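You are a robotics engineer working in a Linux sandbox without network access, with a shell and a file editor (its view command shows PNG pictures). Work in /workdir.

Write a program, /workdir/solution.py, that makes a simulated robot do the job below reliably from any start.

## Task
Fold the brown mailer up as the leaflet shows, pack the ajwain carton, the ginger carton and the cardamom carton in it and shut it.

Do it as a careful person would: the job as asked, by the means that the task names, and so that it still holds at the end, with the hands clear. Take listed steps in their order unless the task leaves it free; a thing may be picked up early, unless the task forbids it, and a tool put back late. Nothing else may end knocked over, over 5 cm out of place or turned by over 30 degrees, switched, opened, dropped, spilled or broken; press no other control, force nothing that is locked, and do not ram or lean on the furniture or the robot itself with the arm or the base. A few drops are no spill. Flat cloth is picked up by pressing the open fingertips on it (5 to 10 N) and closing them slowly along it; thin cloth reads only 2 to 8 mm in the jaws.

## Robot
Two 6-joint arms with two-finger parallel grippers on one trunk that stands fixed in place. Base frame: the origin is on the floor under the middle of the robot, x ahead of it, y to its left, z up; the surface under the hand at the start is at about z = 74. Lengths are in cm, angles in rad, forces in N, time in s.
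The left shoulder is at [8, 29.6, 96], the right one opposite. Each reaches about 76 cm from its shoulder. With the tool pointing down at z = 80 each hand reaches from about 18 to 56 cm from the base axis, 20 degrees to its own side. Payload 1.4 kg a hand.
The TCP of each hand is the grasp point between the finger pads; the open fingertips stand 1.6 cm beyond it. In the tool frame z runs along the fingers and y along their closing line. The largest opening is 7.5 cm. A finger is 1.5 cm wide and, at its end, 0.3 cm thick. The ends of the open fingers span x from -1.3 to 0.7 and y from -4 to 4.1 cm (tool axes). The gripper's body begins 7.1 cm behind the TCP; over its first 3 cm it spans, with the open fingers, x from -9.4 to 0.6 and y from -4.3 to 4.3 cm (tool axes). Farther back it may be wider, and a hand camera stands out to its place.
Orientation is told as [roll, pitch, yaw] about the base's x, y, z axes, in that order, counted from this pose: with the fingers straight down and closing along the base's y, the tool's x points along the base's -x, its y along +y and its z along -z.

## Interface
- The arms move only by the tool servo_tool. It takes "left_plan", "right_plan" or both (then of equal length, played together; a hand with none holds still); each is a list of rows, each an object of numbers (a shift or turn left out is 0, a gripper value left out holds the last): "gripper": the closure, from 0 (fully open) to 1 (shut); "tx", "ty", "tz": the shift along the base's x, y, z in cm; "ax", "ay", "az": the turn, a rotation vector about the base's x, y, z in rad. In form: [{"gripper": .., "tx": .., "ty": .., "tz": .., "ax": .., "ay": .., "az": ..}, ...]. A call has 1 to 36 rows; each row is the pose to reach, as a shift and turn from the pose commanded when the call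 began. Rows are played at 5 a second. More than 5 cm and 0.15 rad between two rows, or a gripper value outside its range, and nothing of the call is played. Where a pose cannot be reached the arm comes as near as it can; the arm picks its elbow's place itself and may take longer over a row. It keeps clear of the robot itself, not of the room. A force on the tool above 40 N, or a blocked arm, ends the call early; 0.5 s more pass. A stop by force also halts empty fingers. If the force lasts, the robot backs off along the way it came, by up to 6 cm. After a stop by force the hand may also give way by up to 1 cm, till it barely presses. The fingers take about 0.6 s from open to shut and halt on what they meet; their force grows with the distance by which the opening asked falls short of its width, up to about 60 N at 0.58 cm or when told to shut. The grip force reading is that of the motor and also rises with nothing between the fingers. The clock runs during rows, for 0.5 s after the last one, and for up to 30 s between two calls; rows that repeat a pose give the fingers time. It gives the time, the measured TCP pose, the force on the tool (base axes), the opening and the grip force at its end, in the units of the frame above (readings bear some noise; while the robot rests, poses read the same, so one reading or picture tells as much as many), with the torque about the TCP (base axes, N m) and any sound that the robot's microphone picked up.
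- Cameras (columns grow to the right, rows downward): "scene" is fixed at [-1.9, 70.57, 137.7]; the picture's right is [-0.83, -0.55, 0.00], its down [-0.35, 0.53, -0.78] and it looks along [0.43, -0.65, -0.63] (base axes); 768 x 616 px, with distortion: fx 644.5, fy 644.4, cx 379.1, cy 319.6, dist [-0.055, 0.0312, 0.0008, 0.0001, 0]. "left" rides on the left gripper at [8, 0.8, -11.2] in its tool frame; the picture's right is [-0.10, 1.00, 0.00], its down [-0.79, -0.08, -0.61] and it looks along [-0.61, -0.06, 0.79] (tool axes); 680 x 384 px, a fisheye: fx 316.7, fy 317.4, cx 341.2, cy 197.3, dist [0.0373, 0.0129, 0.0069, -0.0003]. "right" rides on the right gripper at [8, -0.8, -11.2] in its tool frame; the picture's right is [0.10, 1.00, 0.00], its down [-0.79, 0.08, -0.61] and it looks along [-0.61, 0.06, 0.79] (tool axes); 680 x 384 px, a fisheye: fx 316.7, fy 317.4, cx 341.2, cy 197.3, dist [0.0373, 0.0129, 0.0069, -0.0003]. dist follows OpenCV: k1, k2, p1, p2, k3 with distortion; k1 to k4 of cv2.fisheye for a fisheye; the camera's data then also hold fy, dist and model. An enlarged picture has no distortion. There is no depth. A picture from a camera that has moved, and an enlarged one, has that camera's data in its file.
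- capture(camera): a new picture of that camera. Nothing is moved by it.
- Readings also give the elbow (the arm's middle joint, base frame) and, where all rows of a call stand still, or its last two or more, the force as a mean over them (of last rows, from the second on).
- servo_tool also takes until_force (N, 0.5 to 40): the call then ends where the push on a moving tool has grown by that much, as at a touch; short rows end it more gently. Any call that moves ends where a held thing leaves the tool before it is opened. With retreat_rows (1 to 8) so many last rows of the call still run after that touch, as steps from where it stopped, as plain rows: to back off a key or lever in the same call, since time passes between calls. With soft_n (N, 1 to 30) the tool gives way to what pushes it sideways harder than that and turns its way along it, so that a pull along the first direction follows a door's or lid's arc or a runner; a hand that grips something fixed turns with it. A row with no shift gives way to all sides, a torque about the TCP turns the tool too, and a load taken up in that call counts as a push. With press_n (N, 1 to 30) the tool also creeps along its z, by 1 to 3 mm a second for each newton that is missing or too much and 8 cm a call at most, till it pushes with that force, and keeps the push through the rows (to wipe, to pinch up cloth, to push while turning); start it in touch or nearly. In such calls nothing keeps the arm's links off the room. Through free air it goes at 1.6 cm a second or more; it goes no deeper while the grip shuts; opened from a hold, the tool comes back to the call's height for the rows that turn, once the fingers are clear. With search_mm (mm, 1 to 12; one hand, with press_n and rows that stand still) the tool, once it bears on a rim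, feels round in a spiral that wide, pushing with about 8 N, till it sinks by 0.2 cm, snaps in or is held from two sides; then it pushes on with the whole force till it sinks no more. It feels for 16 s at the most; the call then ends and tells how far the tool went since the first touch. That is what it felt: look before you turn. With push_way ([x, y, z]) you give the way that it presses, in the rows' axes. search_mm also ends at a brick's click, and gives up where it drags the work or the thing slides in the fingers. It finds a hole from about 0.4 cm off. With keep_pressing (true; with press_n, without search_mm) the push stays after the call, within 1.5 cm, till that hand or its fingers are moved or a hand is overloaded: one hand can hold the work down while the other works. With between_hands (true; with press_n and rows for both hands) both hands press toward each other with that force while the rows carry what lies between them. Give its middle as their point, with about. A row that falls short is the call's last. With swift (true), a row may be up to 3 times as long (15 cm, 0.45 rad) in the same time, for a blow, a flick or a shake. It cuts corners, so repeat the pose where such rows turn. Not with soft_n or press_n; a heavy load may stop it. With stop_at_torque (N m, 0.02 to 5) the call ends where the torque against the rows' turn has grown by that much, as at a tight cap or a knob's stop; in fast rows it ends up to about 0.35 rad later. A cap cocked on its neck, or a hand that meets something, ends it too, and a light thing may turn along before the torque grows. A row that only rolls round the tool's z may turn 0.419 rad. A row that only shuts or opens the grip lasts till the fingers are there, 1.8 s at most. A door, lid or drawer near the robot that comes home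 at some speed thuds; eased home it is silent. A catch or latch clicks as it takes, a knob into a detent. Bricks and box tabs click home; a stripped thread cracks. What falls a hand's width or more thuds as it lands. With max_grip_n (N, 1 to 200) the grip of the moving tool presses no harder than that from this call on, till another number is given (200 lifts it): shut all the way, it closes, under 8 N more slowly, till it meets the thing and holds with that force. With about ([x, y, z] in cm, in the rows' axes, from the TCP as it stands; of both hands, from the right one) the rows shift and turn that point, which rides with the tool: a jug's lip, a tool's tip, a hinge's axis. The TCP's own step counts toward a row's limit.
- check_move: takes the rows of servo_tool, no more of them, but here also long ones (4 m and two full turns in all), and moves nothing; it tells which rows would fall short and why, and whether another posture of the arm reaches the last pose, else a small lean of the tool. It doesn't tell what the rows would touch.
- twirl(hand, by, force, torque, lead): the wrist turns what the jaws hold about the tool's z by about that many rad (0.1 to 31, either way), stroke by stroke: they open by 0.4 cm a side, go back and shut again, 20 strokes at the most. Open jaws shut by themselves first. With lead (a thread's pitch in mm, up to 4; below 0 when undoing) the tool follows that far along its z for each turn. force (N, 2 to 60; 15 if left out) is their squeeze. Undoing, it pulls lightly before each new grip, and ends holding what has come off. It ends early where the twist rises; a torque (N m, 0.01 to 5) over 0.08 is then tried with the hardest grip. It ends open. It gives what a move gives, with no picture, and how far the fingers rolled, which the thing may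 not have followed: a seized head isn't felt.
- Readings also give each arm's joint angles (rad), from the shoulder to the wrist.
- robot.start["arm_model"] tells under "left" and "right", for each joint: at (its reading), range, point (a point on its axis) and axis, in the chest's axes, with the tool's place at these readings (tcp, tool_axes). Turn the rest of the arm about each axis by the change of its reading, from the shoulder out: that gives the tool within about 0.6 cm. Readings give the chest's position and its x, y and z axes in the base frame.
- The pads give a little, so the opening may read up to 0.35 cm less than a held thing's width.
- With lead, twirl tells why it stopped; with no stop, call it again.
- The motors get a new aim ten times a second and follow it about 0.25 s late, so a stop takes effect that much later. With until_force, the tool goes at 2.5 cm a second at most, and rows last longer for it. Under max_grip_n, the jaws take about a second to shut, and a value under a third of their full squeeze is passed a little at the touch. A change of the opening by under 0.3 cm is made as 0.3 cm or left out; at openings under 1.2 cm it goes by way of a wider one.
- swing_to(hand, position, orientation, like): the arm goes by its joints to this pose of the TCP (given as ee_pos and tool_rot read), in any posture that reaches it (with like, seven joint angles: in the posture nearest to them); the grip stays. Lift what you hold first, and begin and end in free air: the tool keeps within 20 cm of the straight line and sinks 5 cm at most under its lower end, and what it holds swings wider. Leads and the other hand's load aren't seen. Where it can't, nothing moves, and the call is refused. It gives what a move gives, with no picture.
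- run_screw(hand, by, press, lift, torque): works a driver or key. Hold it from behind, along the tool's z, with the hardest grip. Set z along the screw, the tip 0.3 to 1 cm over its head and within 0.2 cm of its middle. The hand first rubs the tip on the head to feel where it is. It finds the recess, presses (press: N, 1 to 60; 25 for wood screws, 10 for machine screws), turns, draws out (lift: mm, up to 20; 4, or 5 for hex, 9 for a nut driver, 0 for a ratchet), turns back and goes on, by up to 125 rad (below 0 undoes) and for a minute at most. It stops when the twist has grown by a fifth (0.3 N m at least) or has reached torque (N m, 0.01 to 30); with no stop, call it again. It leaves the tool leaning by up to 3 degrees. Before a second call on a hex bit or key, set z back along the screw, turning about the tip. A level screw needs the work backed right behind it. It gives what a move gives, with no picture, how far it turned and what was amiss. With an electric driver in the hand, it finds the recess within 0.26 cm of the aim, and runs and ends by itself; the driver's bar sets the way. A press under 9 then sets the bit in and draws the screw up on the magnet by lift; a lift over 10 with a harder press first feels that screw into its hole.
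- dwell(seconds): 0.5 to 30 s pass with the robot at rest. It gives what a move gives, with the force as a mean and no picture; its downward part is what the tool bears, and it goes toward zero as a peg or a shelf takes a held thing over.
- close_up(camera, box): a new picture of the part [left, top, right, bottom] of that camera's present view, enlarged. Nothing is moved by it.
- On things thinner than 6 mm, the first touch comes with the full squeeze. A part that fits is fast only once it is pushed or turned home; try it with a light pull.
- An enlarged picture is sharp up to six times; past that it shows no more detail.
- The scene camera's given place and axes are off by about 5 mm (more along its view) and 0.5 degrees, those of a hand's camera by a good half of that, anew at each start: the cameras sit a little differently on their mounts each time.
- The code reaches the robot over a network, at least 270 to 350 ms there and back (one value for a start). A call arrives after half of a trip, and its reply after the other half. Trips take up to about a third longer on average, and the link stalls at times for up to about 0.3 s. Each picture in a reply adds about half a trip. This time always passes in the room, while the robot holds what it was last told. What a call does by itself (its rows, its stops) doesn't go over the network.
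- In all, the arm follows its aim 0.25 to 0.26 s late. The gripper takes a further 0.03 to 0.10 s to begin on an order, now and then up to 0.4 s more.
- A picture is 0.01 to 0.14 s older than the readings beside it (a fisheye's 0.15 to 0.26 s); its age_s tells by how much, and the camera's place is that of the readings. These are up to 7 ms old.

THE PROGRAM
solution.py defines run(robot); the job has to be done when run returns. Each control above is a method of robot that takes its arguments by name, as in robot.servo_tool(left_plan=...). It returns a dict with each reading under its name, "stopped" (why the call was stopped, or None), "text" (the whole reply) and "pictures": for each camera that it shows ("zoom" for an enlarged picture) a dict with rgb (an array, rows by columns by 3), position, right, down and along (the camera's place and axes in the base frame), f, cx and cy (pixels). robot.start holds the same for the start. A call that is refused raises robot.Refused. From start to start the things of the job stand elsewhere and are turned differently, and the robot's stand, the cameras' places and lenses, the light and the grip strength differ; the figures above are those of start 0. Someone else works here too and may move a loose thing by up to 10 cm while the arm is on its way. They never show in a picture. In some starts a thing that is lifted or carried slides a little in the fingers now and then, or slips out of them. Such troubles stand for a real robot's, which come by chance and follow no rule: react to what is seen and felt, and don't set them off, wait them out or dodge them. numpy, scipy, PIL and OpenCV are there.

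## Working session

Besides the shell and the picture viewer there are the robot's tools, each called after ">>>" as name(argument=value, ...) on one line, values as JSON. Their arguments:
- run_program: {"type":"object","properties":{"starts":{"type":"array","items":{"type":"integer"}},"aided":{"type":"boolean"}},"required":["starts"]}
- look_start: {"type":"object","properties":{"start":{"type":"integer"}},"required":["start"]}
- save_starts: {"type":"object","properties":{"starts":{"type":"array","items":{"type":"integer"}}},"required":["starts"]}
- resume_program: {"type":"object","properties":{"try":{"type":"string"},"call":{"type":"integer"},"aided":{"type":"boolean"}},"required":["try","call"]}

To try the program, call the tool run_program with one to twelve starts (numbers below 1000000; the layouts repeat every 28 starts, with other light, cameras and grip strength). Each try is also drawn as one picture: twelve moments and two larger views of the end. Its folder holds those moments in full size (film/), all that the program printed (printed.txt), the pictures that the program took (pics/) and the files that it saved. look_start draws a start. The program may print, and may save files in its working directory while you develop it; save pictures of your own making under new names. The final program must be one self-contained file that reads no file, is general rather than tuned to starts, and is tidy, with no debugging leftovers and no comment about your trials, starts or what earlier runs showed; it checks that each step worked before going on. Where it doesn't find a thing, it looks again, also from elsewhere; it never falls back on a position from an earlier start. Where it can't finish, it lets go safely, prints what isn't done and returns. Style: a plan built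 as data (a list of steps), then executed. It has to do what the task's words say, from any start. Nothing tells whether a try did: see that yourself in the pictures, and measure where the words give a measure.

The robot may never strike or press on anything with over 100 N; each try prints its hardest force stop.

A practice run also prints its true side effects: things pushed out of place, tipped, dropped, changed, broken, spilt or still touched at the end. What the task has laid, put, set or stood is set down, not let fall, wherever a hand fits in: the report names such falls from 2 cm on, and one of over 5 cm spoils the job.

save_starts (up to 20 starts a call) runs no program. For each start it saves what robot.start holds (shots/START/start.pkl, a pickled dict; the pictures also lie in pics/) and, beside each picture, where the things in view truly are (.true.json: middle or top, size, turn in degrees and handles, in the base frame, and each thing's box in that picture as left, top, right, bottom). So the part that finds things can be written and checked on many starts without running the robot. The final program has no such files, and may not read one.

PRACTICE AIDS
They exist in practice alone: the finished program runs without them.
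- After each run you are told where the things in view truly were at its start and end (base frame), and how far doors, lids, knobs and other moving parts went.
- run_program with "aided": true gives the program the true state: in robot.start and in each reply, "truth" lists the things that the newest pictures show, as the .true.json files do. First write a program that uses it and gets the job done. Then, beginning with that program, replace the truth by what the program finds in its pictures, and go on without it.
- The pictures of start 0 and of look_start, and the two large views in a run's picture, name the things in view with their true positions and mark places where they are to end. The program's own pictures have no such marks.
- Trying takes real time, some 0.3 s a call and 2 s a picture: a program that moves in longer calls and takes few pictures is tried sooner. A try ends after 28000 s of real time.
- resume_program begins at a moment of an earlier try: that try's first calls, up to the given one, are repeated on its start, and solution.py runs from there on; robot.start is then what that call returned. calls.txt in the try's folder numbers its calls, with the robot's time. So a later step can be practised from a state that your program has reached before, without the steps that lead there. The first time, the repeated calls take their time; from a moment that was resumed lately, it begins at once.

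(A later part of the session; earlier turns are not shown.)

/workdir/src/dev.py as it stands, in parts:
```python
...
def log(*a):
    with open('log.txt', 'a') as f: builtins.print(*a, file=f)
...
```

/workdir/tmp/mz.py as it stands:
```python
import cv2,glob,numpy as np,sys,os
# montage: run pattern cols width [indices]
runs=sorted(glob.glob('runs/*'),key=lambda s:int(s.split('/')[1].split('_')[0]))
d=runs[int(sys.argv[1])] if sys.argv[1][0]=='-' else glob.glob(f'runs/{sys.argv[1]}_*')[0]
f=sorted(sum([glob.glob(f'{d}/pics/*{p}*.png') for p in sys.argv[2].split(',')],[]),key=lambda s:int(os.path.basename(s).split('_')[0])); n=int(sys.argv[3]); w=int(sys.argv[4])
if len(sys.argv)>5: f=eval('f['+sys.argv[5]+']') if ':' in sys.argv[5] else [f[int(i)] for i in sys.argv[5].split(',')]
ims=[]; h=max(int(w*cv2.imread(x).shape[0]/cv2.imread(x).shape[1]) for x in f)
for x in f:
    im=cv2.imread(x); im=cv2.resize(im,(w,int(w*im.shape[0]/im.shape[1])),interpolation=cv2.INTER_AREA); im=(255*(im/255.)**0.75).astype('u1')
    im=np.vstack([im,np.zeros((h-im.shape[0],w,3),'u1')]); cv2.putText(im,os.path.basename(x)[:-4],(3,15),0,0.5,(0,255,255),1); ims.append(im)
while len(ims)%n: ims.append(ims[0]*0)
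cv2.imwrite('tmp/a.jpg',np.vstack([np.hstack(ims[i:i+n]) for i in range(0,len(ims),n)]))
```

```bash
cd /workdir && cat > st.sh <<'E'
#!/bin/bash
# st.sh run from to [width]
cd /workdir; d=$(ls -d runs/*$1* | tail -1); cat $d/log.txt | awk -v s=$2 -v e=$3 '/^\[[0-9]+\]/{n=substr($1,2)+0} n>=s && n<=e' | cut -c1-${4:-170}
E
chmod +x st.sh; ./st.sh 089_start21 15 18 150; echo; ./st.sh 089_start21 1 1 | head -12; ./st.sh 089_start5 16 16 150 | head -24
```

```text
[15] lift the edge of the right side call 304 t=632
  squeezed 0.27 M-0.2,0.0 y0 |l -4.1,-5.7,4.8 P-0,-0,1 |r 27.4,-3.0,0.8 P1,-1,1
  holding left 23
  bent M-0.4,-0.2 y0 ro=38 rt=9 ri=8 |l -5.5,-0.8,0.5 P-0,-0,-22 |r 19.1,2.7,10.1 P-2,1,0
  look13 39.6,-0.4,-91 leak0.2 err 0,-0.1,-0.0 Lid:-8/-14 lbe:83/88
  end M-0.1,0.0 y0 ro=17 rt=1 ri=1
[16] roll and lock the left side call 323 t=676
  holding right 25
  nudged M-0.1,-0.4 y3 B=83 lo=15 |l -8.4,6.1,3.6 e-0.4,-0.1,-0.4 P1,-4,0 |r 5.3,-1.0,0.5 P0,0,-23
  nudged M-0.1,-0.4 y2 F=92 B=82 lo=11 lt=-1 li=-0 |l -7.9,-7.0,4.0 e0.1,-0.8,0.0 P0,4,-0
  up F=90 lbe=90 lo=90 lt=12 li=10 |l -7.8,2.9,13.5 P2,1,-1
  rolled B=83 lo=89 lt=72 li=91 |l -7.7,3.5,3.0 e-0.2,0.7,0.4 P0,-1,0 |r 5.3,-1.0,0.5 P0,0,-23
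  pressed 16 o89.9 t69.4 i109.2 F90.4 B82.7 20 26
  pressed 20 o90.3 t69.2 i110.9 F90.3 B82.7 24 26
  pressed 20 o90.3 t68.8 i109.8 F90.2 B82.6 22 27
  pressed 24 o90.3 t67.9 i112.1 F90.2 B82.6 27 26
  pressed 24 o90.2 t69.1 i108.1 F90.2 B82.6 26 27
TROUBLE the tabs of the left side did not click
  fail M0.0,-0.3 y2 lo=51 lt=41 li=66 |r 15.2,-4.8,14.4 P0,0,-1
  look14 39.2,-0.5,-89 leak0.3 err -0.1,-0.1,0.2 lbe:82/88 lt:45/41
  holding right 24
  nudged M-0.2,-0.3 y2 B=86 lbe=88 lt=42 lw=1 |l -8.3,6.2,3.8 P1,-4,-0 |r 5.3,-0.9,0.5 P0,0,-23
  nudged M0.0,0.6 y-4 B=84 lt=41 ro=16 |l -8.1,-6.4,4.0 P2,3,-1
  up lbe=90 lo=90 |l -9.8,3.0,6.5 e0.4,0.2,0.4 P1,-0,-0
  rolled B=85 lo=89 lt=62 li=101 |l -7.4,3.2,3.0 e0.2,0.4,0.5 P0,-0,-1
   TEXT heard: click, click
  pressed 16 o89.9 t81.0 i99.2 F89.9 B88.0 17 26
  look15 39.9,-0.7,-93 leak0.6 err 0.1,-0.2,0.5 lbe:82/90 lt:90/80 li:90/99 rbe:85/89
  end M-0.2,-0.1 y-0 B=88 lt=80 li=99
[17] roll and lock the right side call 392 t=828
  holding left 24
  nudged M0,-0.7 y-3 ro=14 |l -5.5,-1.0,0.5 P-0,0,-23 |r 8.2,5.6,3.6 e0.2,-0.6,-0.4 P-1,-4,-0
  nudged M-0.2,-0.2 y-0 ro=11 rt=-1 |l -5.5,-0.8,0.5 P0,-0,-23 |r 8.2,-6.7,3.7 e0.2,-0.5,-0.3 P-2,3,-1
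  up ro=12 rt=12 ri=11 |r 7.8,2.8,13.6 P-3,2,-2
  rolled rfe=90 ro=90 rt=98 ri=63 |r 7.3,3.8,3.7 e-0.2,1.0,1.2 P-1,1,-4
   TEXT heard: click, click
  pressed 16 o89.7 t90.8 i89.4 F90.9 B88.3 24 19
  look16 39.6,-0.6,-93 leak1.3 err -0.1,-0.1,0.3 lbe:82/90 lt:90/80 li:90/99 rbe:85/90
  end M-0.1,0.1 y-0 B=89 Lid=-13 rt=90 ri=90
[18] pack the ajwain carton call 424 t=899
   TEXT every row is in reach
  saw ajwain [37.3 45.9  0.8] err -0.8,-0.7,1
   TEXT every row is in reach
  squeezed 5.41 |l -46.4,-4.7,0.4 P0,0,0
  in jaws [0.5 0.1 0. ] 4.94
  in jaws [-0.2  0.2 -3.1] 4.93
   TEXT heard: thud
STOP stopped in row 6 (left hand): the held thing left the tool; the commanded pose is now the measured one
TROUBLE a move ended early: stopped in row 6 (left hand): the held thing left the tool; the commanded pose is now the measured one
  fail |l -27.3,-3.9,3.9 P0,0,0

[1] set the ajwain carton aside call 35 t=48
   TEXT every row is in reach
  saw ajwain [23.5 14.2 24.2] err -0.1,0.2,0
   TEXT every row is in reach
   TEXT every row is in reach
  saw ajwain [23.5 14.2 24.2] err -0.2,0.3,0
   TEXT every row is in reach
   TEXT every row is in reach
  squeezed 5.41 |l -28.5,12.4,0.5 P0,0,0
TROUBLE the ajwain carton is not in the jaws
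  fail |l -28.7,12.6,2.3 P-0,-0,-1
   TEXT every row is in reach
[16] roll and lock the left side call 316 t=682
  holding right 26
  nudged M0.1,-0.6 y3 B=82 lo=14 lw=1 |l -8.3,6.1,3.4 e-0.3,-0.1,-0.6 P1,-3,-0 |r 5.4,-0.9,0.7 P-0,0,-24
  nudged M0.2,-0.4 y2 F=92 B=79 lo=12 lt=-1 li=-0 |l -8.0,-7.0,4.0 e0,-0.8,0 P1,4,-1
  up lo=90 lt=13 li=12 |l -7.8,3.0,13.7 P2,1,-1
  rolled F=91 B=80 lbe=93 lt=66 li=95 |l -7.5,4.0,3.7 e0.1,1.2,1.2 P1,0,-4
  pressed 16 o89.9 t68.3 i108.4 F90.9 B81.7 19 26
  pressed 20 o90.2 t68.8 i111.2 F90.9 B82.0 22 26
  pressed 20 o89.9 t69.4 i109.4 F90.8 B82.3 22 26
  pressed 24 o90.3 t69.6 i110.5 F90.8 B82.3 25 26
  pressed 24 o89.9 t69.4 i109.4 F90.8 B82.3 25 25
TROUBLE the tabs of the left side did not click
  fail B=82 lfe=90 lbe=89 lo=51 lt=39 li=66 |r 15.2,-4.6,14.3 P0,-0,0
  look15 40.4,0.0,-89 leak0.1 err 0.0,0,-0.1 Lid:-8/-17 lbe:84/88 lt:45/39 rbe:85/91
  holding right 27
  nudged M0,-0.5 y2 B=84 lbe=88 lo=50 lt=40 li=67 |l -8.4,6.2,3.5 e-0.4,0,-0.5 P1,-4,-0 |r 5.3,-1.0,0.7 P-0,0,-24
  nudged M0.2,0.5 y-4 B=80 lo=52 lt=38 li=65 ro=15 |l -8.1,-6.6,3.9 e-0.1,-0.4,-0.1 P1,3,-0 |r 5.4,-0.6,0.7 P-0,0,-24
  up lbe=90 lo=90 |l -9.9,2.9,6.3 P-0,-2,3
  rolled B=82 lfe=91 lt=59 li=103 |l -7.4,3.2,3.3 e0.1,0.4,0.7 P-1,-1,-0
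  pressed 16 o90.0 t69.2 i109.7 F90.7 B82.1 18 26
  pressed 20 o90.0 t68.8 i111.2 F90.6 B82.2 20 25
  pressed 20 o90.0 t70.9 i103.4 F90.6 B82.2 20 26
  pressed 24 o90.0 t69.7 i110.4 F90.6 B82.2 25 25
  pressed 24 o89.9 t69.5 i109.2 F90.6 B82.2 25 26
```

```bash
cd /workdir && ./st.sh 089_start24 16 16 210 | grep -v pressed | sed 's/the readings are from.*//' ; ./st.sh 089_start5 16 16 210 | tail -12 | sed 's/the readings are from.*//'; grep -n -B2 -A1 -i "stop" runs/089_start24/calls.txt | cut -c1-150 | head; python3 tmp/mz.py 089_start24 zoom 3 400 2>/dev/null || (sed -i "s/glob.glob(f'runs\/{sys.argv\[1\]}_\*')/glob.glob(f'runs\/{sys.argv[1]}*')/" tmp/mz.py; python3 tmp/mz.py 089_start24 zoom 3 400)
```

```text
[16] roll and lock the left side call 268 t=617
  holding right 25
  nudged M-0.1,-0.4 y3 B=84 lo=14 lw=1 |l -8.3,6.1,3.6 e-0.3,-0.1,-0.4 P1,-3,-0 |r 5.3,-1.1,0.5 e0.0,-0.4,0.1 P0,0,-23
  nudged M0.0,-0.3 y2 F=92 lo=11 lt=-0 li=-0 |l -7.9,-6.9,4.0 e0.1,-0.7,0 P0,4,-1
  up F=90 lbe=90 lo=90 lt=12 li=11 |l -7.9,2.9,13.6 P2,1,-1
  rolled lfe=92 lt=85 li=80 |l -7.3,3.7,3.5 e0.2,0.9,0.9 P1,1,-3
TROUBLE the tabs of the left side did not click
  fail M0.0,-0.2 y2 lfe=90 lt=69 li=109 |r 15.1,-4.1,14.3 e-0.2,0.6,-0.1 P-0,-0,-0
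  look15 40.3,0.3,-88 leak0.2 err -0.2,0,-0.7 Lid:-8/-13 rbe:84/90
  holding right 25
  nudged M0,0 y2 B=88 lt=50 li=66 |l -8.1,6.3,3.7 P0,-4,-0 |r 5.2,-1.0,0.5 P0,0,-23
  nudged M0.2,0.7 y-3 lbe=88 lo=50 li=65 |l -8.0,-6.4,3.8 P1,4,0
STOP stopped in row 3 (right hand): the force on the tool passed its limit at 40 N (
TROUBLE a move ended early: stopped in row 3 (right hand): the force on the tool passed its limit at 40 N (
  fail M0,0.8 y-3 B=87 lbe=77 lo=24 li=67 ro=15 |l -8.0,5.0,2.8 e-0.1,-0.5,-0.3 P0,1,0 |r 5.2,-0.6,0.5 P0,-0,-23
  look16 40.8,0.2,-92 leak0.2 err -0.2,-0.1,-0.2 Lid:-8/-14 lfe:90/84 lbe:92/76 li:66/60 rbe:84/90
  holding right 27
  nudged M-0.4,-0.8 y6 F=76 B=86 lfe=84 lbe=79 lo=36 li=64 |l -8.4,4.9,2.9 e-0.4,-1.3,-1.1 P2,-4,-4 |r 5.4,-1.4,0.4 e0.1,-0.7,0 P0,1,-24
  nudged M-0.1,0.2 y0 B=82 lo=45 lw=-0 |l -8.5,-7.9,3.2 e-0.5,-1.7,-0.8 P6,3,-6 |r 5.5,-1.0,0.4 P-0,0,-23
  up lfe=89 lbe=89 lo=88 lt=47 li=62 |l -10.2,1.8,5.7 e-0.1,-1.0,-0.4 P2,1,-1
  rolled M-0.1,0.4 y-1 F=79 lfe=115 lbe=91 lo=90 lt=-11 li=120 |l -5.2,2.1,5.7 e2.4,-0.7,3.2 P4,18,-24 |r 5.5,-0.9,0.4 P-0,0,-23
STOP stopped in row 7 (right hand): the force on the tool passed its limit at 76 N (
TROUBLE a move ended early: stopped in row 7 (right hand): the force on the tool passed its limit at 76 N (
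  fail M-6.2,-2.5 y1 tilt20 F=78 lfe=81 lbe=80 lo=55 lt=2 li=70 rfe=72 rbe=72 ro=20 |l -13.9,-1.8,11.6 P0,1,-1 |r 3.4,-2.7,0.5 e-1.9,-2.0,0.1 P3,2,-23
  nudged M0.2,0.4 y-3 B=81 lt=39 li=67 |l -8.3,-6.5,4.0 P1,2,-1
  up lbe=90 lo=90 |l -9.9,3.0,6.5 P-0,-1,-0
STOP stopped in row 3 (left hand): the held thing left the tool; the commanded pose is now the measured one
  rolled M0.2,0.7 y-4 B=86 lbe=125 lo=88 lt=-6 li=116 |l -5.5,2.9,5.9 e2.1,0.1,3.4 P5,19,-27 |r 5.3,-0.4,0.4 P0,-0,-22
  pressed 16 o49.5 t39.0 i80.0 F90.5 B85.7 17 27
  pressed 20 o49.4 t39.0 i80.1 F90.5 B86.0 18 26
  pressed 20 o49.4 t39.0 i80.2 F90.5 B86.1 18 27
  pressed 24 o49.3 t39.0 i80.2 F90.5 B86.2 21 27
  pressed 24 o49.2 t38.9 i80.4 F90.5 B86.2 20 27
STOP stopped in row 7 (right hand): the force on the tool passed its limit at 51 N (
TROUBLE a move ended early: stopped in row 7 (right hand): the force on the tool passed its limit at 51 N (
  fail M-5.4,-2.2 y2 F=87 B=81 lfe=86 lbe=81 lo=50 lt=15 li=68 rfe=62 rbe=65 ro=12 |l -14.8,-1.1,12.1 P0,1,-1 |r 3.0,-2.6,0.6 e-2.3,-1.9,0.2 P3,2,-23
```

View /workdir/tmp/a.jpg

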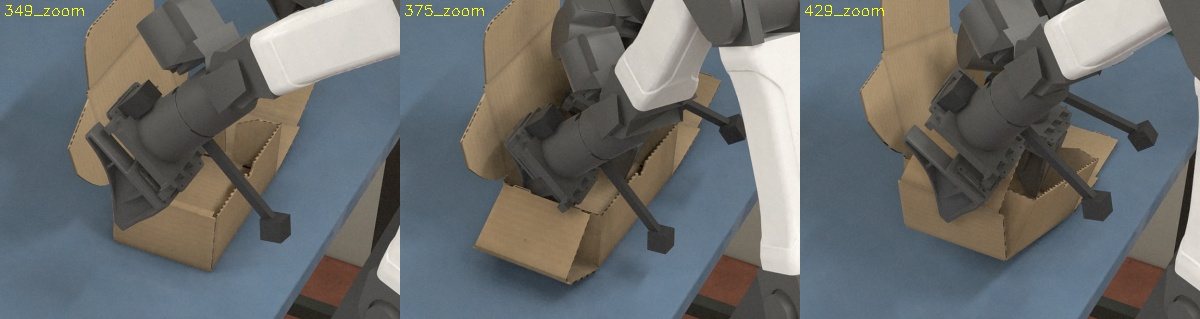

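```bash
cd /workdir && wc -l src/*.py && cat src/base.py
```

```text
  249 src/base.py
  113 src/dev.py
    1 src/exp.py
  746 src/job.py
   99 src/model.py
   46 src/plan.py
  238 src/vision.py
 1492 total
import copy
import re

import cv2
import numpy as np
from scipy.optimize import least_squares
from scipy.spatial.transform import Rotation as Rot

# ---- Small geometry (cm, N; angles in degrees where a name ends in d or the plan gives them) ----
HANDS = ('left', 'right')
SIDE = {'left': 1, 'right': -1}
OTHER = {'left': 'right', 'right': 'left'}
UP = np.array([0, 0, 1.0])
DOWN = np.diag([-1.0, 1.0, -1.0])
norm = np.linalg.norm


class Trouble(Exception):
    """A step did not work."""


def vec(*a): return np.array(a, float)
def unit(v): return np.asarray(v, float) / norm(v)
def turn(v): return cv2.Rodrigues(np.asarray(v, float).reshape(3, 1))[0]
def spin(deg): return turn(UP * np.radians(deg))
def rotvec(R): return Rot.from_matrix(R).as_rotvec()
def sind(a): return np.sin(np.radians(a))
def cosd(a): return np.cos(np.radians(a))
def tand(a): return np.tan(np.radians(a))
def atand(y, x): return np.degrees(np.arctan2(y, x))
def wrap(a, period=360): return (a + period / 2) % period - period / 2


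def tool(z, x):
    """The tool's axes: fingers along z, camera side toward x."""
    z = unit(z)
    x = unit(np.asarray(x, float) - z * (z @ x))
    return np.column_stack([x, np.cross(z, x), z])


# ---- The arms ----
JOINTS = [0, 1, 3, 4, 5, 6]
STIFF = vec(80, 80, 80, 12, 11, 11) * 100        # N cm / rad
RUB = vec(3, 9, 7, 5, 5, 4) / 1000               # lag of each joint from friction, rad
SAG = vec(0, 3, -3, 0, 0, 0) / 1000
FLEX = 0.08                                      # give of the links, as a share of the motors' give
TIP = vec(-0.2, 0, 1.6)                          # end of the shut fingers in the tool frame
GAPE = 7.5
# The gripper's outermost points in the tool frame (camera, plate, open fingers, wrist), and the space that the robot's stand takes.
HULL = np.array([(x, s * y, z) for s in (1, -1) for x, y, z in (
    (10.3, 2, -11), (10.3, 2, -14.5), (-9.4, 4.3, -7.1), (-7, 6.6, -5.9), (1, 6.6, -5.9), (5, 5, -20), (-5, 5, -20))])
STAND = vec(19.8, 45.5, 87.8)


class Chain:
    def __init__(self, model, chest):
        self.zero = np.array(model['at'])[JOINTS]
        self.limits = np.array(model['range'])[JOINTS]
        self.points = np.array(model['point'])[JOINTS] + chest
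        self.axes = np.array([unit(model['axis'][j]) for j in JOINTS])
        self.tcp = np.array(model['tcp']) + chest
        self.R = Rot.from_matrix(np.array(model['tool_axes']).T).as_matrix()

    def adjusted(self, x):
        """This arm with joint offsets x[:6], and its foot shifted by x[6:9] and turned by x[9:12]."""
        c, B, foot = copy.copy(self), turn(x[9:12]), self.points[0]
        c.zero, c.axes, c.R = self.zero - x[:6], self.axes @ B.T, B @ self.R
        c.points, c.tcp = ((p - foot) @ B.T + foot + x[6:9] for p in (self.points, self.tcp))
        return c

    def links(self, q):
        R, t, points, axes = np.eye(3), np.zeros(3), [], []
        for p, a, d in zip(self.points, self.axes, q - self.zero):
            points.append(R @ p + t)
            axes.append(R @ a)
            Q = turn(a * d)
            R, t = R @ Q, t + R @ (p - Q @ p)
        return R @ self.tcp + t, R @ self.R, np.array(points), np.array(axes)

    def fk(self, q): return self.links(q)[:2]

    def jac(self, q, off=np.zeros(3)):
        p, R, points, axes = self.links(q)
        return p, R, np.vstack([np.cross(axes, p + R @ off - points).T, axes.T])

    def ik(self, p, R, q, rounds=40):
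        weight = vec(1, 1, 1, 20, 20, 20)
        for _ in range(rounds):
            a, B, J = self.jac(q)
            e, J = np.r_[p - a, rotvec(R @ B.T)] * weight, J * weight[:, None]
            if e @ e < 1e-4: break
            dq = np.linalg.solve(J.T @ J + np.eye(6), J.T @ e)
            q = np.clip(q + dq * min(1, 0.4 / (np.abs(dq).max() + 1e-9)), *self.limits.T)
        return q, norm(e)


class Way:
    """A waypoint: the tool's point `off` is at p and bears on the work with f; the jaws are `gap` apart."""
    def __init__(self, p, R, gap=None, f=(0, 0, 0), off=TIP):
        self.p, self.R, self.gap, self.f, self.off = vec(*p), R, gap, vec(*f), vec(*off)

    @property
    def tcp(self): return self.p - self.R @ self.off

    def but(self, shift=(0, 0, 0), **changes):
        w = copy.copy(self)
        w.__dict__.update(changes)
        w.p, w.f = w.p + shift, vec(*w.f)
        return w

    def angle(self, o): return norm(rotvec(o.R @ self.R.T))

    def toward(self, o, t):
        p = self.tcp + self.R @ o.off
        return Way(p + (o.p - p) * t, turn(rotvec(o.R @ self.R.T) * t) @ self.R,
                   self.gap + (o.gap - self.gap) * t, self.f + (o.f - self.f) * t, o.off)


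class Arm:
    """One arm: `told` is the kinematics that the robot reads and takes, `true` the calibrated one."""
    def __init__(self, name, start):
        self.name, self.side = name, SIDE[name]
        self.told = self.true = Chain(start['arm_model'][name], vec(*start['chest position']))
        self.mount = np.zeros(6)
        self.read(start)
        self.rebase(self.width)

    def read(self, reply):
        get = lambda key: reply[f'{self.name}_{key}']
        self.reading = vec(*get('ee_pos')), Rot.from_euler('xyz', get('tool_rot')).as_matrix() @ DOWN
        self.q = self.told.ik(*self.reading, np.array(get('joint angles'))[JOINTS])[0]
        self.width, self.felt = get('width'), norm(get('contact_force'))

    def rebase(self, gap):
        """Takes the measured pose as the commanded one."""
        self.sent, self.goal, self.loaded, self.lag = self.reading, self.q, self.q, np.zeros(6)
        p, R = self.true.fk(self.q)
        self.aim = Way(p + R @ TIP, R, gap)

    def pose(self): return self.true.fk(self.q - FLEX * (self.loaded - self.q))

    def tip(self):
        p, R = self.pose()
        return p + R @ self.aim.off

    def push(self):
        """The force of the tool on the work, from the give of the joints."""
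        J, w = self.true.jac(self.q, self.aim.off)[2][:3], 1 / (STIFF * RUB)
        return np.linalg.lstsq(J.T * w[:, None], STIFF * (self.loaded - self.q) * w, rcond=None)[0]

    def solve(self, w):
        seed = vec(np.arctan2(w.p[1] - 30 * self.side, w.p[0] - 6), 0.5, 1.4, 1.0, self.told.limits[4].mean(), 0)
        return self.true.ik(w.tcp, w.R, np.clip(seed, *self.true.limits.T), 60)

    def halfway(self, a, b):
        """The waypoint between two others, turned the way round that the wrist can go."""
        return a.toward(b, 0.5).but(R=self.true.fk((self.solve(a)[0] + self.solve(b)[0]) / 2)[1])

    def reaches(self, w, margin=0.05):
        q, miss = self.solve(w)
        return miss < 0.05 and np.abs(q - self.true.limits.T).min() > margin and not (np.abs(HULL @ w.R.T + w.tcp) < STAND).all(1).any()

    def rows(self, ways):
        """For each waypoint the joints' aim: led by their give under the load, and by their friction."""
        goal, before, lag, out = self.goal, self.q, self.lag, []
        for w in ways:
            goal, miss = self.true.ik(w.tcp, w.R, goal)
            if miss > 1.0: raise Trouble(f'the {self.name} hand cannot reach {np.round(w.p)}')
            give = self.true.jac(goal, w.off)[2][:3].T @ w.f / STIFF
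            lag = np.clip(lag + 2 * (goal + FLEX * give - before), -RUB, RUB)
            before, loaded = goal + FLEX * give, goal + (1 + FLEX) * give
            out.append((self.told.fk(np.clip(loaded + lag + SAG, *self.told.limits.T)), w, goal, loaded, lag))
        return out


class Bot:
    def __init__(self, robot):
        self.robot, self.reply, self.clicks = robot, robot.start, 0
        self.arm = {h: Arm(h, robot.start) for h in HANDS}

    def rows(self, paths, step):
        """Cuts waypoints, {hand: [Way, ...]}, into rows that keep both hands in step with each other."""
        now, ways = {h: self.arm[h].aim for h in paths}, {h: [] for h in paths}
        for i in range(max(map(len, paths.values()))):
            nxt = {h: p[min(i, len(p) - 1)] for h, p in paths.items()}
            nxt = {h: w.but(gap=now[h].gap) if w.gap is None else w for h, w in nxt.items()}
            wide = any(now[h].angle(w) > 2.0 for h, w in nxt.items())
            for stage in [{h: self.arm[h].halfway(now[h], w) for h, w in nxt.items()}, nxt] if wide else [nxt]:
                n = max(max(norm(w.tcp - now[h].tcp) / step + norm(w.f - now[h].f) / 4, now[h].angle(w) / 0.12, 1) for h, w in stage.items())
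                n = int(np.ceil(n - 1e-6))
                for h in paths: ways[h] += [now[h].toward(stage[h], (j + 1) / n) for j in range(n)]
                now = stage
        return {h: self.arm[h].rows(w) for h, w in ways.items()}

    def plans(self, rows):
        plans = {}
        for h, part in rows.items():
            p0, R0 = self.arm[h].sent
            plans[h + '_plan'] = [
                dict(zip(('tx', 'ty', 'tz', 'ax', 'ay', 'az', 'gripper'),
                         map(float, (*(p - p0), *rotvec(R @ R0.T), np.clip(1 - w.gap / GAPE, 0, 1)))))
                for (p, R), w, *_ in part]
        return plans

    def allows(self, hand, *ways):
        """Whether the robot would take the hand through these waypoints, clear of its own body."""
        try:
            rows = self.rows({hand: ways}, 4.0)[hand]
            return 'fall short' not in self.robot.check_move(**self.plans({hand: rows[::-1 - len(rows) // 36][::-1]}))['text']
        except (Trouble, self.robot.Refused):
            return False

    def move(self, paths, step=4.0, hold=0, carrying=False, **options):
        rows = {h: r + r[-1:] * hold for h, r in self.rows(paths, step).items()}
        done, total = 0, max(map(len, rows.values()))
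        while done < total:
            stop = self.play({h: r[done:done + 36] for h, r in rows.items()}, options)
            if not stop:
                done += 36
                continue
            log('STOP', stop[:150])
            pressing = {h: [a.aim] for h, a in self.arm.items() if h not in paths and a.aim.f.any()}
            for arm in self.arm.values(): arm.rebase(arm.aim.gap)
            if pressing: self.move(pressing)
            if carrying or 'left the tool' not in stop: raise Trouble(f'a move ended early: {stop}')
            done = min(done + int(re.search(r'row (\d+)', stop)[1]), total - 1)
            return self.move({h: [row[1] for row in r[done:]] for h, r in rows.items()}, step, **options)

    def play(self, rows, options):
        """One call of the servo; returns why it ended early, if it did."""
        try:
            self.reply = self.robot.servo_tool(**self.plans(rows), **options)
        except self.robot.Refused as why:
            raise Trouble(f'a move was refused: {why}')
        self.clicks += self.reply['text'].count('click')
        for arm in self.arm.values(): arm.read(self.reply)
        for h, part in rows.items():
            arm = self.arm[h]
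            arm.sent, arm.aim, arm.goal, arm.loaded, arm.lag = part[-1]
        if not self.reply['stopped']:
            short = [f'{k}: {v}' for k, v in self.reply.items() if 'out of reach' in k]
            if short:
                for h in rows: self.arm[h].rebase(self.arm[h].aim.gap)
                raise Trouble(f'a move fell short: {short}')
        return self.reply['stopped']

    def photo(self, camera):
        picture = self.robot.capture(camera=camera)['pictures'][camera]
        return View(picture, self.arm.get(camera))
```

```bash
cd /workdir && cat src/model.py src/plan.py src/exp.py src/dev.py
```

```text
# ---- The mailer: panels in the flat blank (u along the box, v toward the lid, cm) ----
TABLE, CARD = 74.0, 0.3
def both(half): return half + [(-u, v) for u, v in half[::-1]]
def blank():
    """name: (parent, a point of the crease, the way from the crease into the panel, outline)"""
    P = {'base': (None, None, None, both([(9.84, -5.65), (9.84, 5.65)])),
         'front': ('base', (0, -5.65), (0, -1), both([(0, -11.9), (.7, -12.2), (1, -12.9), (9.49, -12.9), (9.49, -5.65)])),
         'back': ('base', (0, 5.65), (0, 1), both([(9.49, 5.65), (9.49, 12.96)])),
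         'lid': ('back', (0, 12.96), (0, 1), both([(8.72, 12.96), (8.72, 23.91)])),
         'tuck': ('lid', (0, 23.91), (0, 1), both([(8.4, 23.91), (8.4, 28.5), (8.1, 29.5), (7.4, 30.2), (6.4, 30.5)]))}
    ear = [(9.49, 5.95), (14.45, 5.95), (14.8, 6.3), (14.8, 11.15), (12.3, 12.55), (9.49, 12.75)]
    for s, side in ((-1, 'left'), (1, 'right')):
        for name, parent, at, outline in (
                ('front ear', 'front', 9.49, [(u, -v) for u, v in ear]),
                ('back ear', 'back', 9.49, ear),
                ('outer', 'base', 9.84, [(9.84, -5.75), (17.14, -5.75), (17.14, 5.75), (9.84, 5.75)]),
                ('top', side + ' outer', 17.14, [(17.14, -5.3), (17.82, -5.3), (17.82, 5.3), (17.14, 5.3)]),
                ('inner', side + ' top', 17.82, [(17.82, -5.3), (24.85, -5.1), (24.85, 5.1), (17.82, 5.3)]),
                ('wing', 'lid', 8.72, [(8.72, 13.15), (10.5, 13.5), (12.2, 14.4), (13.8, 15.85), (15.2, 17.85), (15.2, 20.9), (8.72, 23.2)])):
            P[side + ' ' + name] = (parent, (s * at, 0), (s, 0), [(s * u, v) for u, v in outline])
    return P
PANELS = blank()

def fold(angles):
    """Each panel's turn and shift from the flat blank, for crease angles in degrees."""
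    T = {}
    for name, (parent, at, way, _) in PANELS.items():
        if parent is None:
            T[name] = np.eye(3), np.zeros(3)
            continue
        Q, c = turn(vec(way[1], -way[0], 0) * np.radians(angles.get(name, 0))), vec(*at, CARD / 2)
        R, t = T[parent]
        T[name] = R @ Q, t + R @ (c - Q @ c)
    return T

def inside(poly, pts):
    poly = np.asarray(poly); a, b = poly[:, None], np.roll(poly, -1, 0)[:, None]
    x, y = pts[:, 0], pts[:, 1]
    cut = (a[..., 1] > y) != (b[..., 1] > y)
    at = a[..., 0] + (y - a[..., 1]) * (b[..., 0] - a[..., 0]) / (b[..., 1] - a[..., 1] + 1e-12)
    return (cut & (x < at)).sum(0) % 2 == 1

def rim(poly, gap):
    """Points along an outline, and the outward normals there."""
    poly = np.asarray(poly, float); nxt = np.roll(poly, -1, 0)
    way = np.sign(np.sum(poly[:, 0] * nxt[:, 1] - poly[:, 1] * nxt[:, 0]))
    P, N = [], []
    for a, b in zip(poly, nxt):
        if norm(b - a) < 1e-6: continue
        n, d = max(1, round(norm(b - a) / gap)), unit(b - a)
        P += [a + (b - a) * (i + .5) / n for i in range(n)]; N += [(way * d[1], -way * d[0])] * n
    return np.array(P), np.array(N)


NAMES = list(PANELS)


class RIM:
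    """Points along the outlines of all panels."""
    parts = [rim(outline, 0.7) for *_, outline in PANELS.values()]
    panel = np.concatenate([[i] * len(p) for i, (p, _) in enumerate(parts)])
    point, normal = (np.pad(np.vstack(a), ((0, 0), (0, 1))) for a in zip(*parts))


class Box(dict):
    """The mailer's state: x, y and yaw of its base, and each crease's angle."""
    def __init__(self, x=0, y=0, yaw=0):
        super().__init__(dict.fromkeys(NAMES[1:], 0.0), x=x, y=y, yaw=yaw)

    def changed(self, by):
        box = copy.copy(self)
        for k, d in by.items(): box[k] += d
        return box

    def but(self, values): return self.changed({k: v - self[k] for k, v in values.items()})

    @property
    def origin(self): return vec(self['x'], self['y'], TABLE)

    def panels(self):
        R = spin(self['yaw'])
        turns, shifts = map(np.array, zip(*fold(self).values()))
        return R @ turns, shifts @ R.T + self.origin

    def point(self, name, u, v, w=CARD / 2):
        R, t = (a[NAMES.index(name)] for a in self.panels())
        return R @ vec(u, v, w) + t

    def depth(self, eye, P, but=None):
        """How far each ray from the eye through P goes till it meets a panel."""
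        rays = (P - eye) / norm(P - eye, axis=1)[:, None]
        out = np.full(len(P), np.inf)
        for i, (R, t) in enumerate(zip(*self.panels())):
            e, d = (eye - t) @ R, rays @ R
            far = (CARD / 2 - e[2]) / (d[:, 2] + 1e-12)
            hit = (far > 0) & inside(PANELS[NAMES[i]][3], e[:2] + d[:, :2] * far[:, None])
            out = np.where(hit & (but != i), np.minimum(out, far), out)
        return out


# ---- The plan: what is to be done, the move with its arguments, and the creases after it as (expected, least, most) ----
def ears(wall): return {f'{hand} {wall} ear': (-25, -80, 30) for hand in HANDS}


UPRIGHT = 88, 68, 108
PLAN = [
    ('find the blank', Folder.survey, (), None),
    *[(f'set the {name} carton aside', Folder.set_aside, (name,), None) for name in CARTONS],
    ('lay the blank across the table', Folder.lay_across, (), None),
    ('lift the edge of the front wall', Folder.start_front, (), {'front': (13, 6, 40)}),
    ('lift the edge of the tuck flap', Folder.start_tuck, (), {'tuck': (13, 6, 40)}),
    ('raise the back wall', Folder.raise_back, (), {'back': UPRIGHT, 'lid': (-10, -45, 20), **ears('back')}),
    ('raise the front wall', Folder.raise_front, (), {'front': UPRIGHT, **ears('front')}),
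    ('turn the box to face the robot', Folder.turn_to_face, (), {}),
    *[(f'fold in the {hand} {wall} ear', Folder.fold_ear, (hand, wall), {f'{hand} {wall} ear': (88, 62, 125)})
      for hand in HANDS for wall in ('front', 'back')],
    *[(f'lift the edge of the {hand} side', Folder.start_side, (hand,), {f'{hand} outer': (16, 8, 70)}) for hand in HANDS],
    *[(f'roll and lock the {hand} side', Folder.fold_side, (hand,), {f'{hand} outer': (90, 80, 100)}) for hand in HANDS],
    ('pack the ajwain carton', Folder.pack, ('ajwain', 2.0, 5.2), {}),
    ('pack the ginger carton', Folder.pack, ('ginger', -2.4), {}),
    ('make room for the third carton', Folder.make_room, (), {}),
    ('pack the cardamom carton', Folder.pack, ('cardamom', -0.1), {}),
    *[(f'fold the {hand} lid wing', Folder.fold_wing, (hand,), {f'{hand} wing': (93, 72, 125)}) for hand in HANDS],
    ('fold the tuck flap', Folder.fold_tuck, ('right',), {'lid': (-14, -45, 20), 'tuck': (53, 35, 125)}),
    ('shut the lid', Folder.close_lid, ('right',), {'lid': (90, 83, 100), 'tuck': (90, 70, 125)}),
]


def carry_out(job, move, arguments, creases, tries=3):
    """Does a step and looks at what came of it; tries again if it did not work."""
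    for left in reversed(range(tries)):
        try:
            move(job, *arguments)
            if creases is None: return
            job.look({name: limits[0] for name, limits in creases.items()})
            off = [name for name, (_, least, most) in creases.items() if not least < job.box[name] < most]
            if not off: return
            raise Trouble(f'the {off[0]} stands at {job.box[off[0]]:.0f} degrees')
        except Trouble as why:
            log('TROUBLE', why)
            fail(job)
            job.withdraw()
            if not left: raise
            if creases is not None: job.look({name: job.box[name] for name in creases})



import builtins, pickle, base64, zlib, traceback, time
np.set_printoptions(precision=1, suppress=True, linewidth=200)
SHORT={'front wall':('F','front'),'back wall':('B','back'),'lid':('Lid','lid'),'tuck flap':('Tk','tuck')}
for _s in HANDS:
    for _n,_k,_m in (('front ear','fe','front ear'),('back ear','be','back ear'),('outer wall','o','outer'),('wall top','t','top'),('inner wall','i','inner'),('lid wing','w','wing')): SHORT[f'{_s} {_n}']=(_s[0]+_k,f'{_s} {_m}')
def log(*a):
    with open('log.txt', 'a') as f: builtins.print(*a, file=f)
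class Proxy:
    def __init__(s, r, st): s.r, s.st, s.start, s.Refused = r, st, r.start, r.Refused; s.see(r.start)
    def see(s, rep):
        for t in rep.get('truth', []): s.st['T'][t['name']] = t
        if 'time' in rep: s.st['t'] = rep['time']
        for line in rep.get('text', '').split('\n'):
            if line.strip() and not re.match(r'(time|left|right|chest|stopped|truth|picture|camera|taken|stops so far|[0-9.]+ times)', line): log('   TEXT', line[:150])
    def __getattr__(s, n):
        def call(**k):
            s.st['n'] += 1; rep = getattr(s.r, n)(**k); s.see(rep); return rep
        return call
ST = dict(n=0, T={}, ang={}, fix=None, t=0, pos=None, looks=0, car={})
def to_mine(job, p, yaw):
    m = ST['T']['brown mailer']
    if ST['fix'] is None: ST['fix'] = (vec(*m['centre'][:2], TABLE), job.box.origin, wrap(job.box['yaw'] - m['yaw']))
    o0, o1, dy = ST['fix']; return o1 + spin(dy) @ (vec(*p) - o0), yaw + dy
def true_box(job):
    T = ST['T']; m = T.get('brown mailer')
    if not m or job.arm['left'].true is job.arm['left'].told: return None
    p, yaw = to_mine(job, m['centre'], m['yaw']); b = Box(*p[:2], yaw)
    for n, (_, k) in SHORT.items(): b[k] = T.get('brown mailer ' + n, {}).get('now', 0)
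    return b
def ang(job, hand):
    T=ST['T']; return ' '.join(f'{k}{T.get(f"brown mailer {n}", {}).get("now")}' for k,n in (('o',hand+' outer wall'),('t',hand+' wall top'),('i',hand+' inner wall'),('F','front wall'),('B','back wall')))
def peek(job, *cams):
    for c in cams: job.bot.robot.capture(camera=c)
fmt = lambda a, n=1: ','.join(f'{x:.{n}f}' for x in a).replace('-0.0', '0')
def keep(job, views, expected):
    ST['looks'] += 1; b = true_box(job)
    pickle.dump(dict(views=[dict(at=v.at, axes=v.axes, lens=v.lens, png=cv2.imencode('.png', v.rgb)[1]) for v in views], expected=expected, box=dict(job.box), true=b and dict(b)), open(f'look{ST["looks"]:02d}.pkl', 'wb'))
def report(job, card, table):
    b, e = true_box(job), job.box; o = f"  look{ST['looks']} {e['x']:.1f},{e['y']:.1f},{e['yaw']:.0f} leak{100 * table / max(card, 1):.1f}"
    if b:
        o += f" err {fmt((e.origin - b.origin)[:2])},{wrap(e['yaw'] - b['yaw']):.1f}" + ''.join(f' {s}:{e[k]:.0f}/{b[k]:.0f}' for s, k in SHORT.values() if abs(e[k] - b[k]) > 3.5)
    log(o)
def report_carton(job, name, found):
    t = ST['T'].get(name + ' carton'); o = f'  saw {name} {found}'
    if t and found is not None and true_box(job): p, yaw = to_mine(job, t['centre'], t['yaw']); o += f" err {fmt(found[:2] - p[:2])},{wrap(found[2] - yaw, 180):.0f}"
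    log(o)
def trace(job, tag=''):
    o = f'  {tag}'; f = fmt
    b = true_box(job) if job.box else None
    if b:
        R = spin(job.box['yaw']); d = (b.origin - job.box.origin) @ R; dy = wrap(b['yaw'] - job.box['yaw']); m = ST['T']['brown mailer']
        pos = f" M{f(d[:2])} y{dy:.0f}" + (f" tilt{m['tilt']}" if m['tilt'] else '')
        if pos != ST['pos']: o += pos; ST['pos'] = pos
        for s, k in SHORT.values():
            if abs(b[k] - ST['ang'].get(s, 0)) > .9: o += f' {s}={b[k]:.0f}'; ST['ang'][s] = b[k]
        for n in CARTONS:
            t = ST['T'].get(n + ' carton')
            if not t: continue
            p = (vec(*t['centre']) - (*m['centre'][:2], TABLE)) @ spin(m['yaw'])
            if np.abs(p[:2]).max() < 11:
                s = f" {n[:3]}({f(p)},{wrap(t['yaw'] - m['yaw'] - 90, 180):.0f}" + (f" tilt{t['tilt']})" if t['tilt'] else ')')
                if s != ST['car'].get(n): o += s; ST['car'][n] = s
    if job.box and tag != 'end':
        R = spin(job.box['yaw'])
        for h, a in job.arm.items():
            key = tuple(np.round(a.tip() * 2))
            if key == ST.get(h) or a.tip()[2] > TABLE + 17 and abs(a.tip()[1]) > 20: continue
            ST[h] = key; o += f" |{h[0]} {f((a.tip()-job.box.origin)@R)} e{f((a.tip()-a.aim.p)@R)} P{f(a.push()@R,0)}"
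    log(re.sub(r' e[-0-9.,]+ P', lambda m: ' P' if max(map(abs, eval(m[0][2:-2]))) < 0.35 else m[0], o))
def snap(job, P=None, rad=22):
    v = View(ST['scene']); P = job.box.origin + UP * 7 if P is None else P; u = v.pixel(P); s = rad * v.lens['f'] / norm(P - v.at)
    job.bot.robot.close_up(camera='scene', box=[int(x) for x in (max(0, u[0] - s), max(0, u[1] - s * .8), min(768, u[0] + s), min(616, u[1] + s * .8))])
class Halt(Exception): pass
def fail(job):
    trace(job, 'fail'); ST['fails'] = ST.get('fails', 0) + 1
    if job.box: snap(job)
    if ST['fails'] > FAILS: raise Halt
def run(robot):
    first = 0
    if STATE:
        job, st, first = pickle.loads(zlib.decompress(base64.b64decode(STATE)))
        ST.update(st, fails=0); j = Folder.__new__(Folder); j.__dict__ = job['job']; job_bot = Bot.__new__(Bot); job_bot.reply = job['reply']; job_bot.clicks = 0
        job_bot.arm = j.arm = {h: revive(a) for h, a in job['arm'].items()}; job_bot.robot = Proxy(robot, ST); j.bot = job_bot
        j.__dict__.update({k: revive(v) for k, v in j.__dict__.items() if k not in ('bot', 'arm')}); job = j
    else:
        ST['scene'] = dict(robot.start['pictures']['scene'], rgb=np.zeros((2, 2, 3), 'u1')); job = Folder(Proxy(robot, ST))
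    for i, (words, move, args, creases) in enumerate(PLAN + [('', 0, 0, 0)]):
        if i < first: continue
        state = dict(job={k: freeze(v) for k, v in job.__dict__.items() if k not in ('bot', 'arm', 'views')}, reply={k: v for k, v in job.bot.reply.items() if k != 'pictures'}, arm={h: freeze(a) for h, a in job.arm.items()})
        pickle.dump((state, ST, i), open(f'ck{i}.pkl', 'wb'))
        if i >= STOP or not words: break
        log(f"[{i}] {words} call {ST['n']} t={ST['t']:.0f}")
        try: carry_out(job, move, args, creases)
        except Halt: return
        except Exception as e:
            log('FAIL', repr(e) if isinstance(e, Trouble) else traceback.format_exc()[-900:]); trace(job, 'fail'); snap(job); return
        trace(job, 'end')
    if not words: job.park(); log('DONE')
    snap(job)
def freeze(o):
    if type(o).__name__ == 'Box': return ('@', 'Box', dict(o))
    if type(o).__name__ in ('Arm', 'Chain', 'Way', 'Frame'): return ('@', type(o).__name__, {k: freeze(v) for k, v in o.__dict__.items()})
    if type(o) is dict: return {k: freeze(v) for k, v in o.items()}
    return o
def revive(o):
    if type(o) is tuple and len(o) == 3 and type(o[0]) is str and o[0] == '@':
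        c = globals()[o[1]]
        if c is Box: b = Box(); b.update(o[2]); return b
        x = c.__new__(c); x.__dict__ = {k: revive(v) for k, v in o[2].items()}; return x
    if type(o) is dict: return {k: revive(v) for k, v in o.items()}
    return o
```

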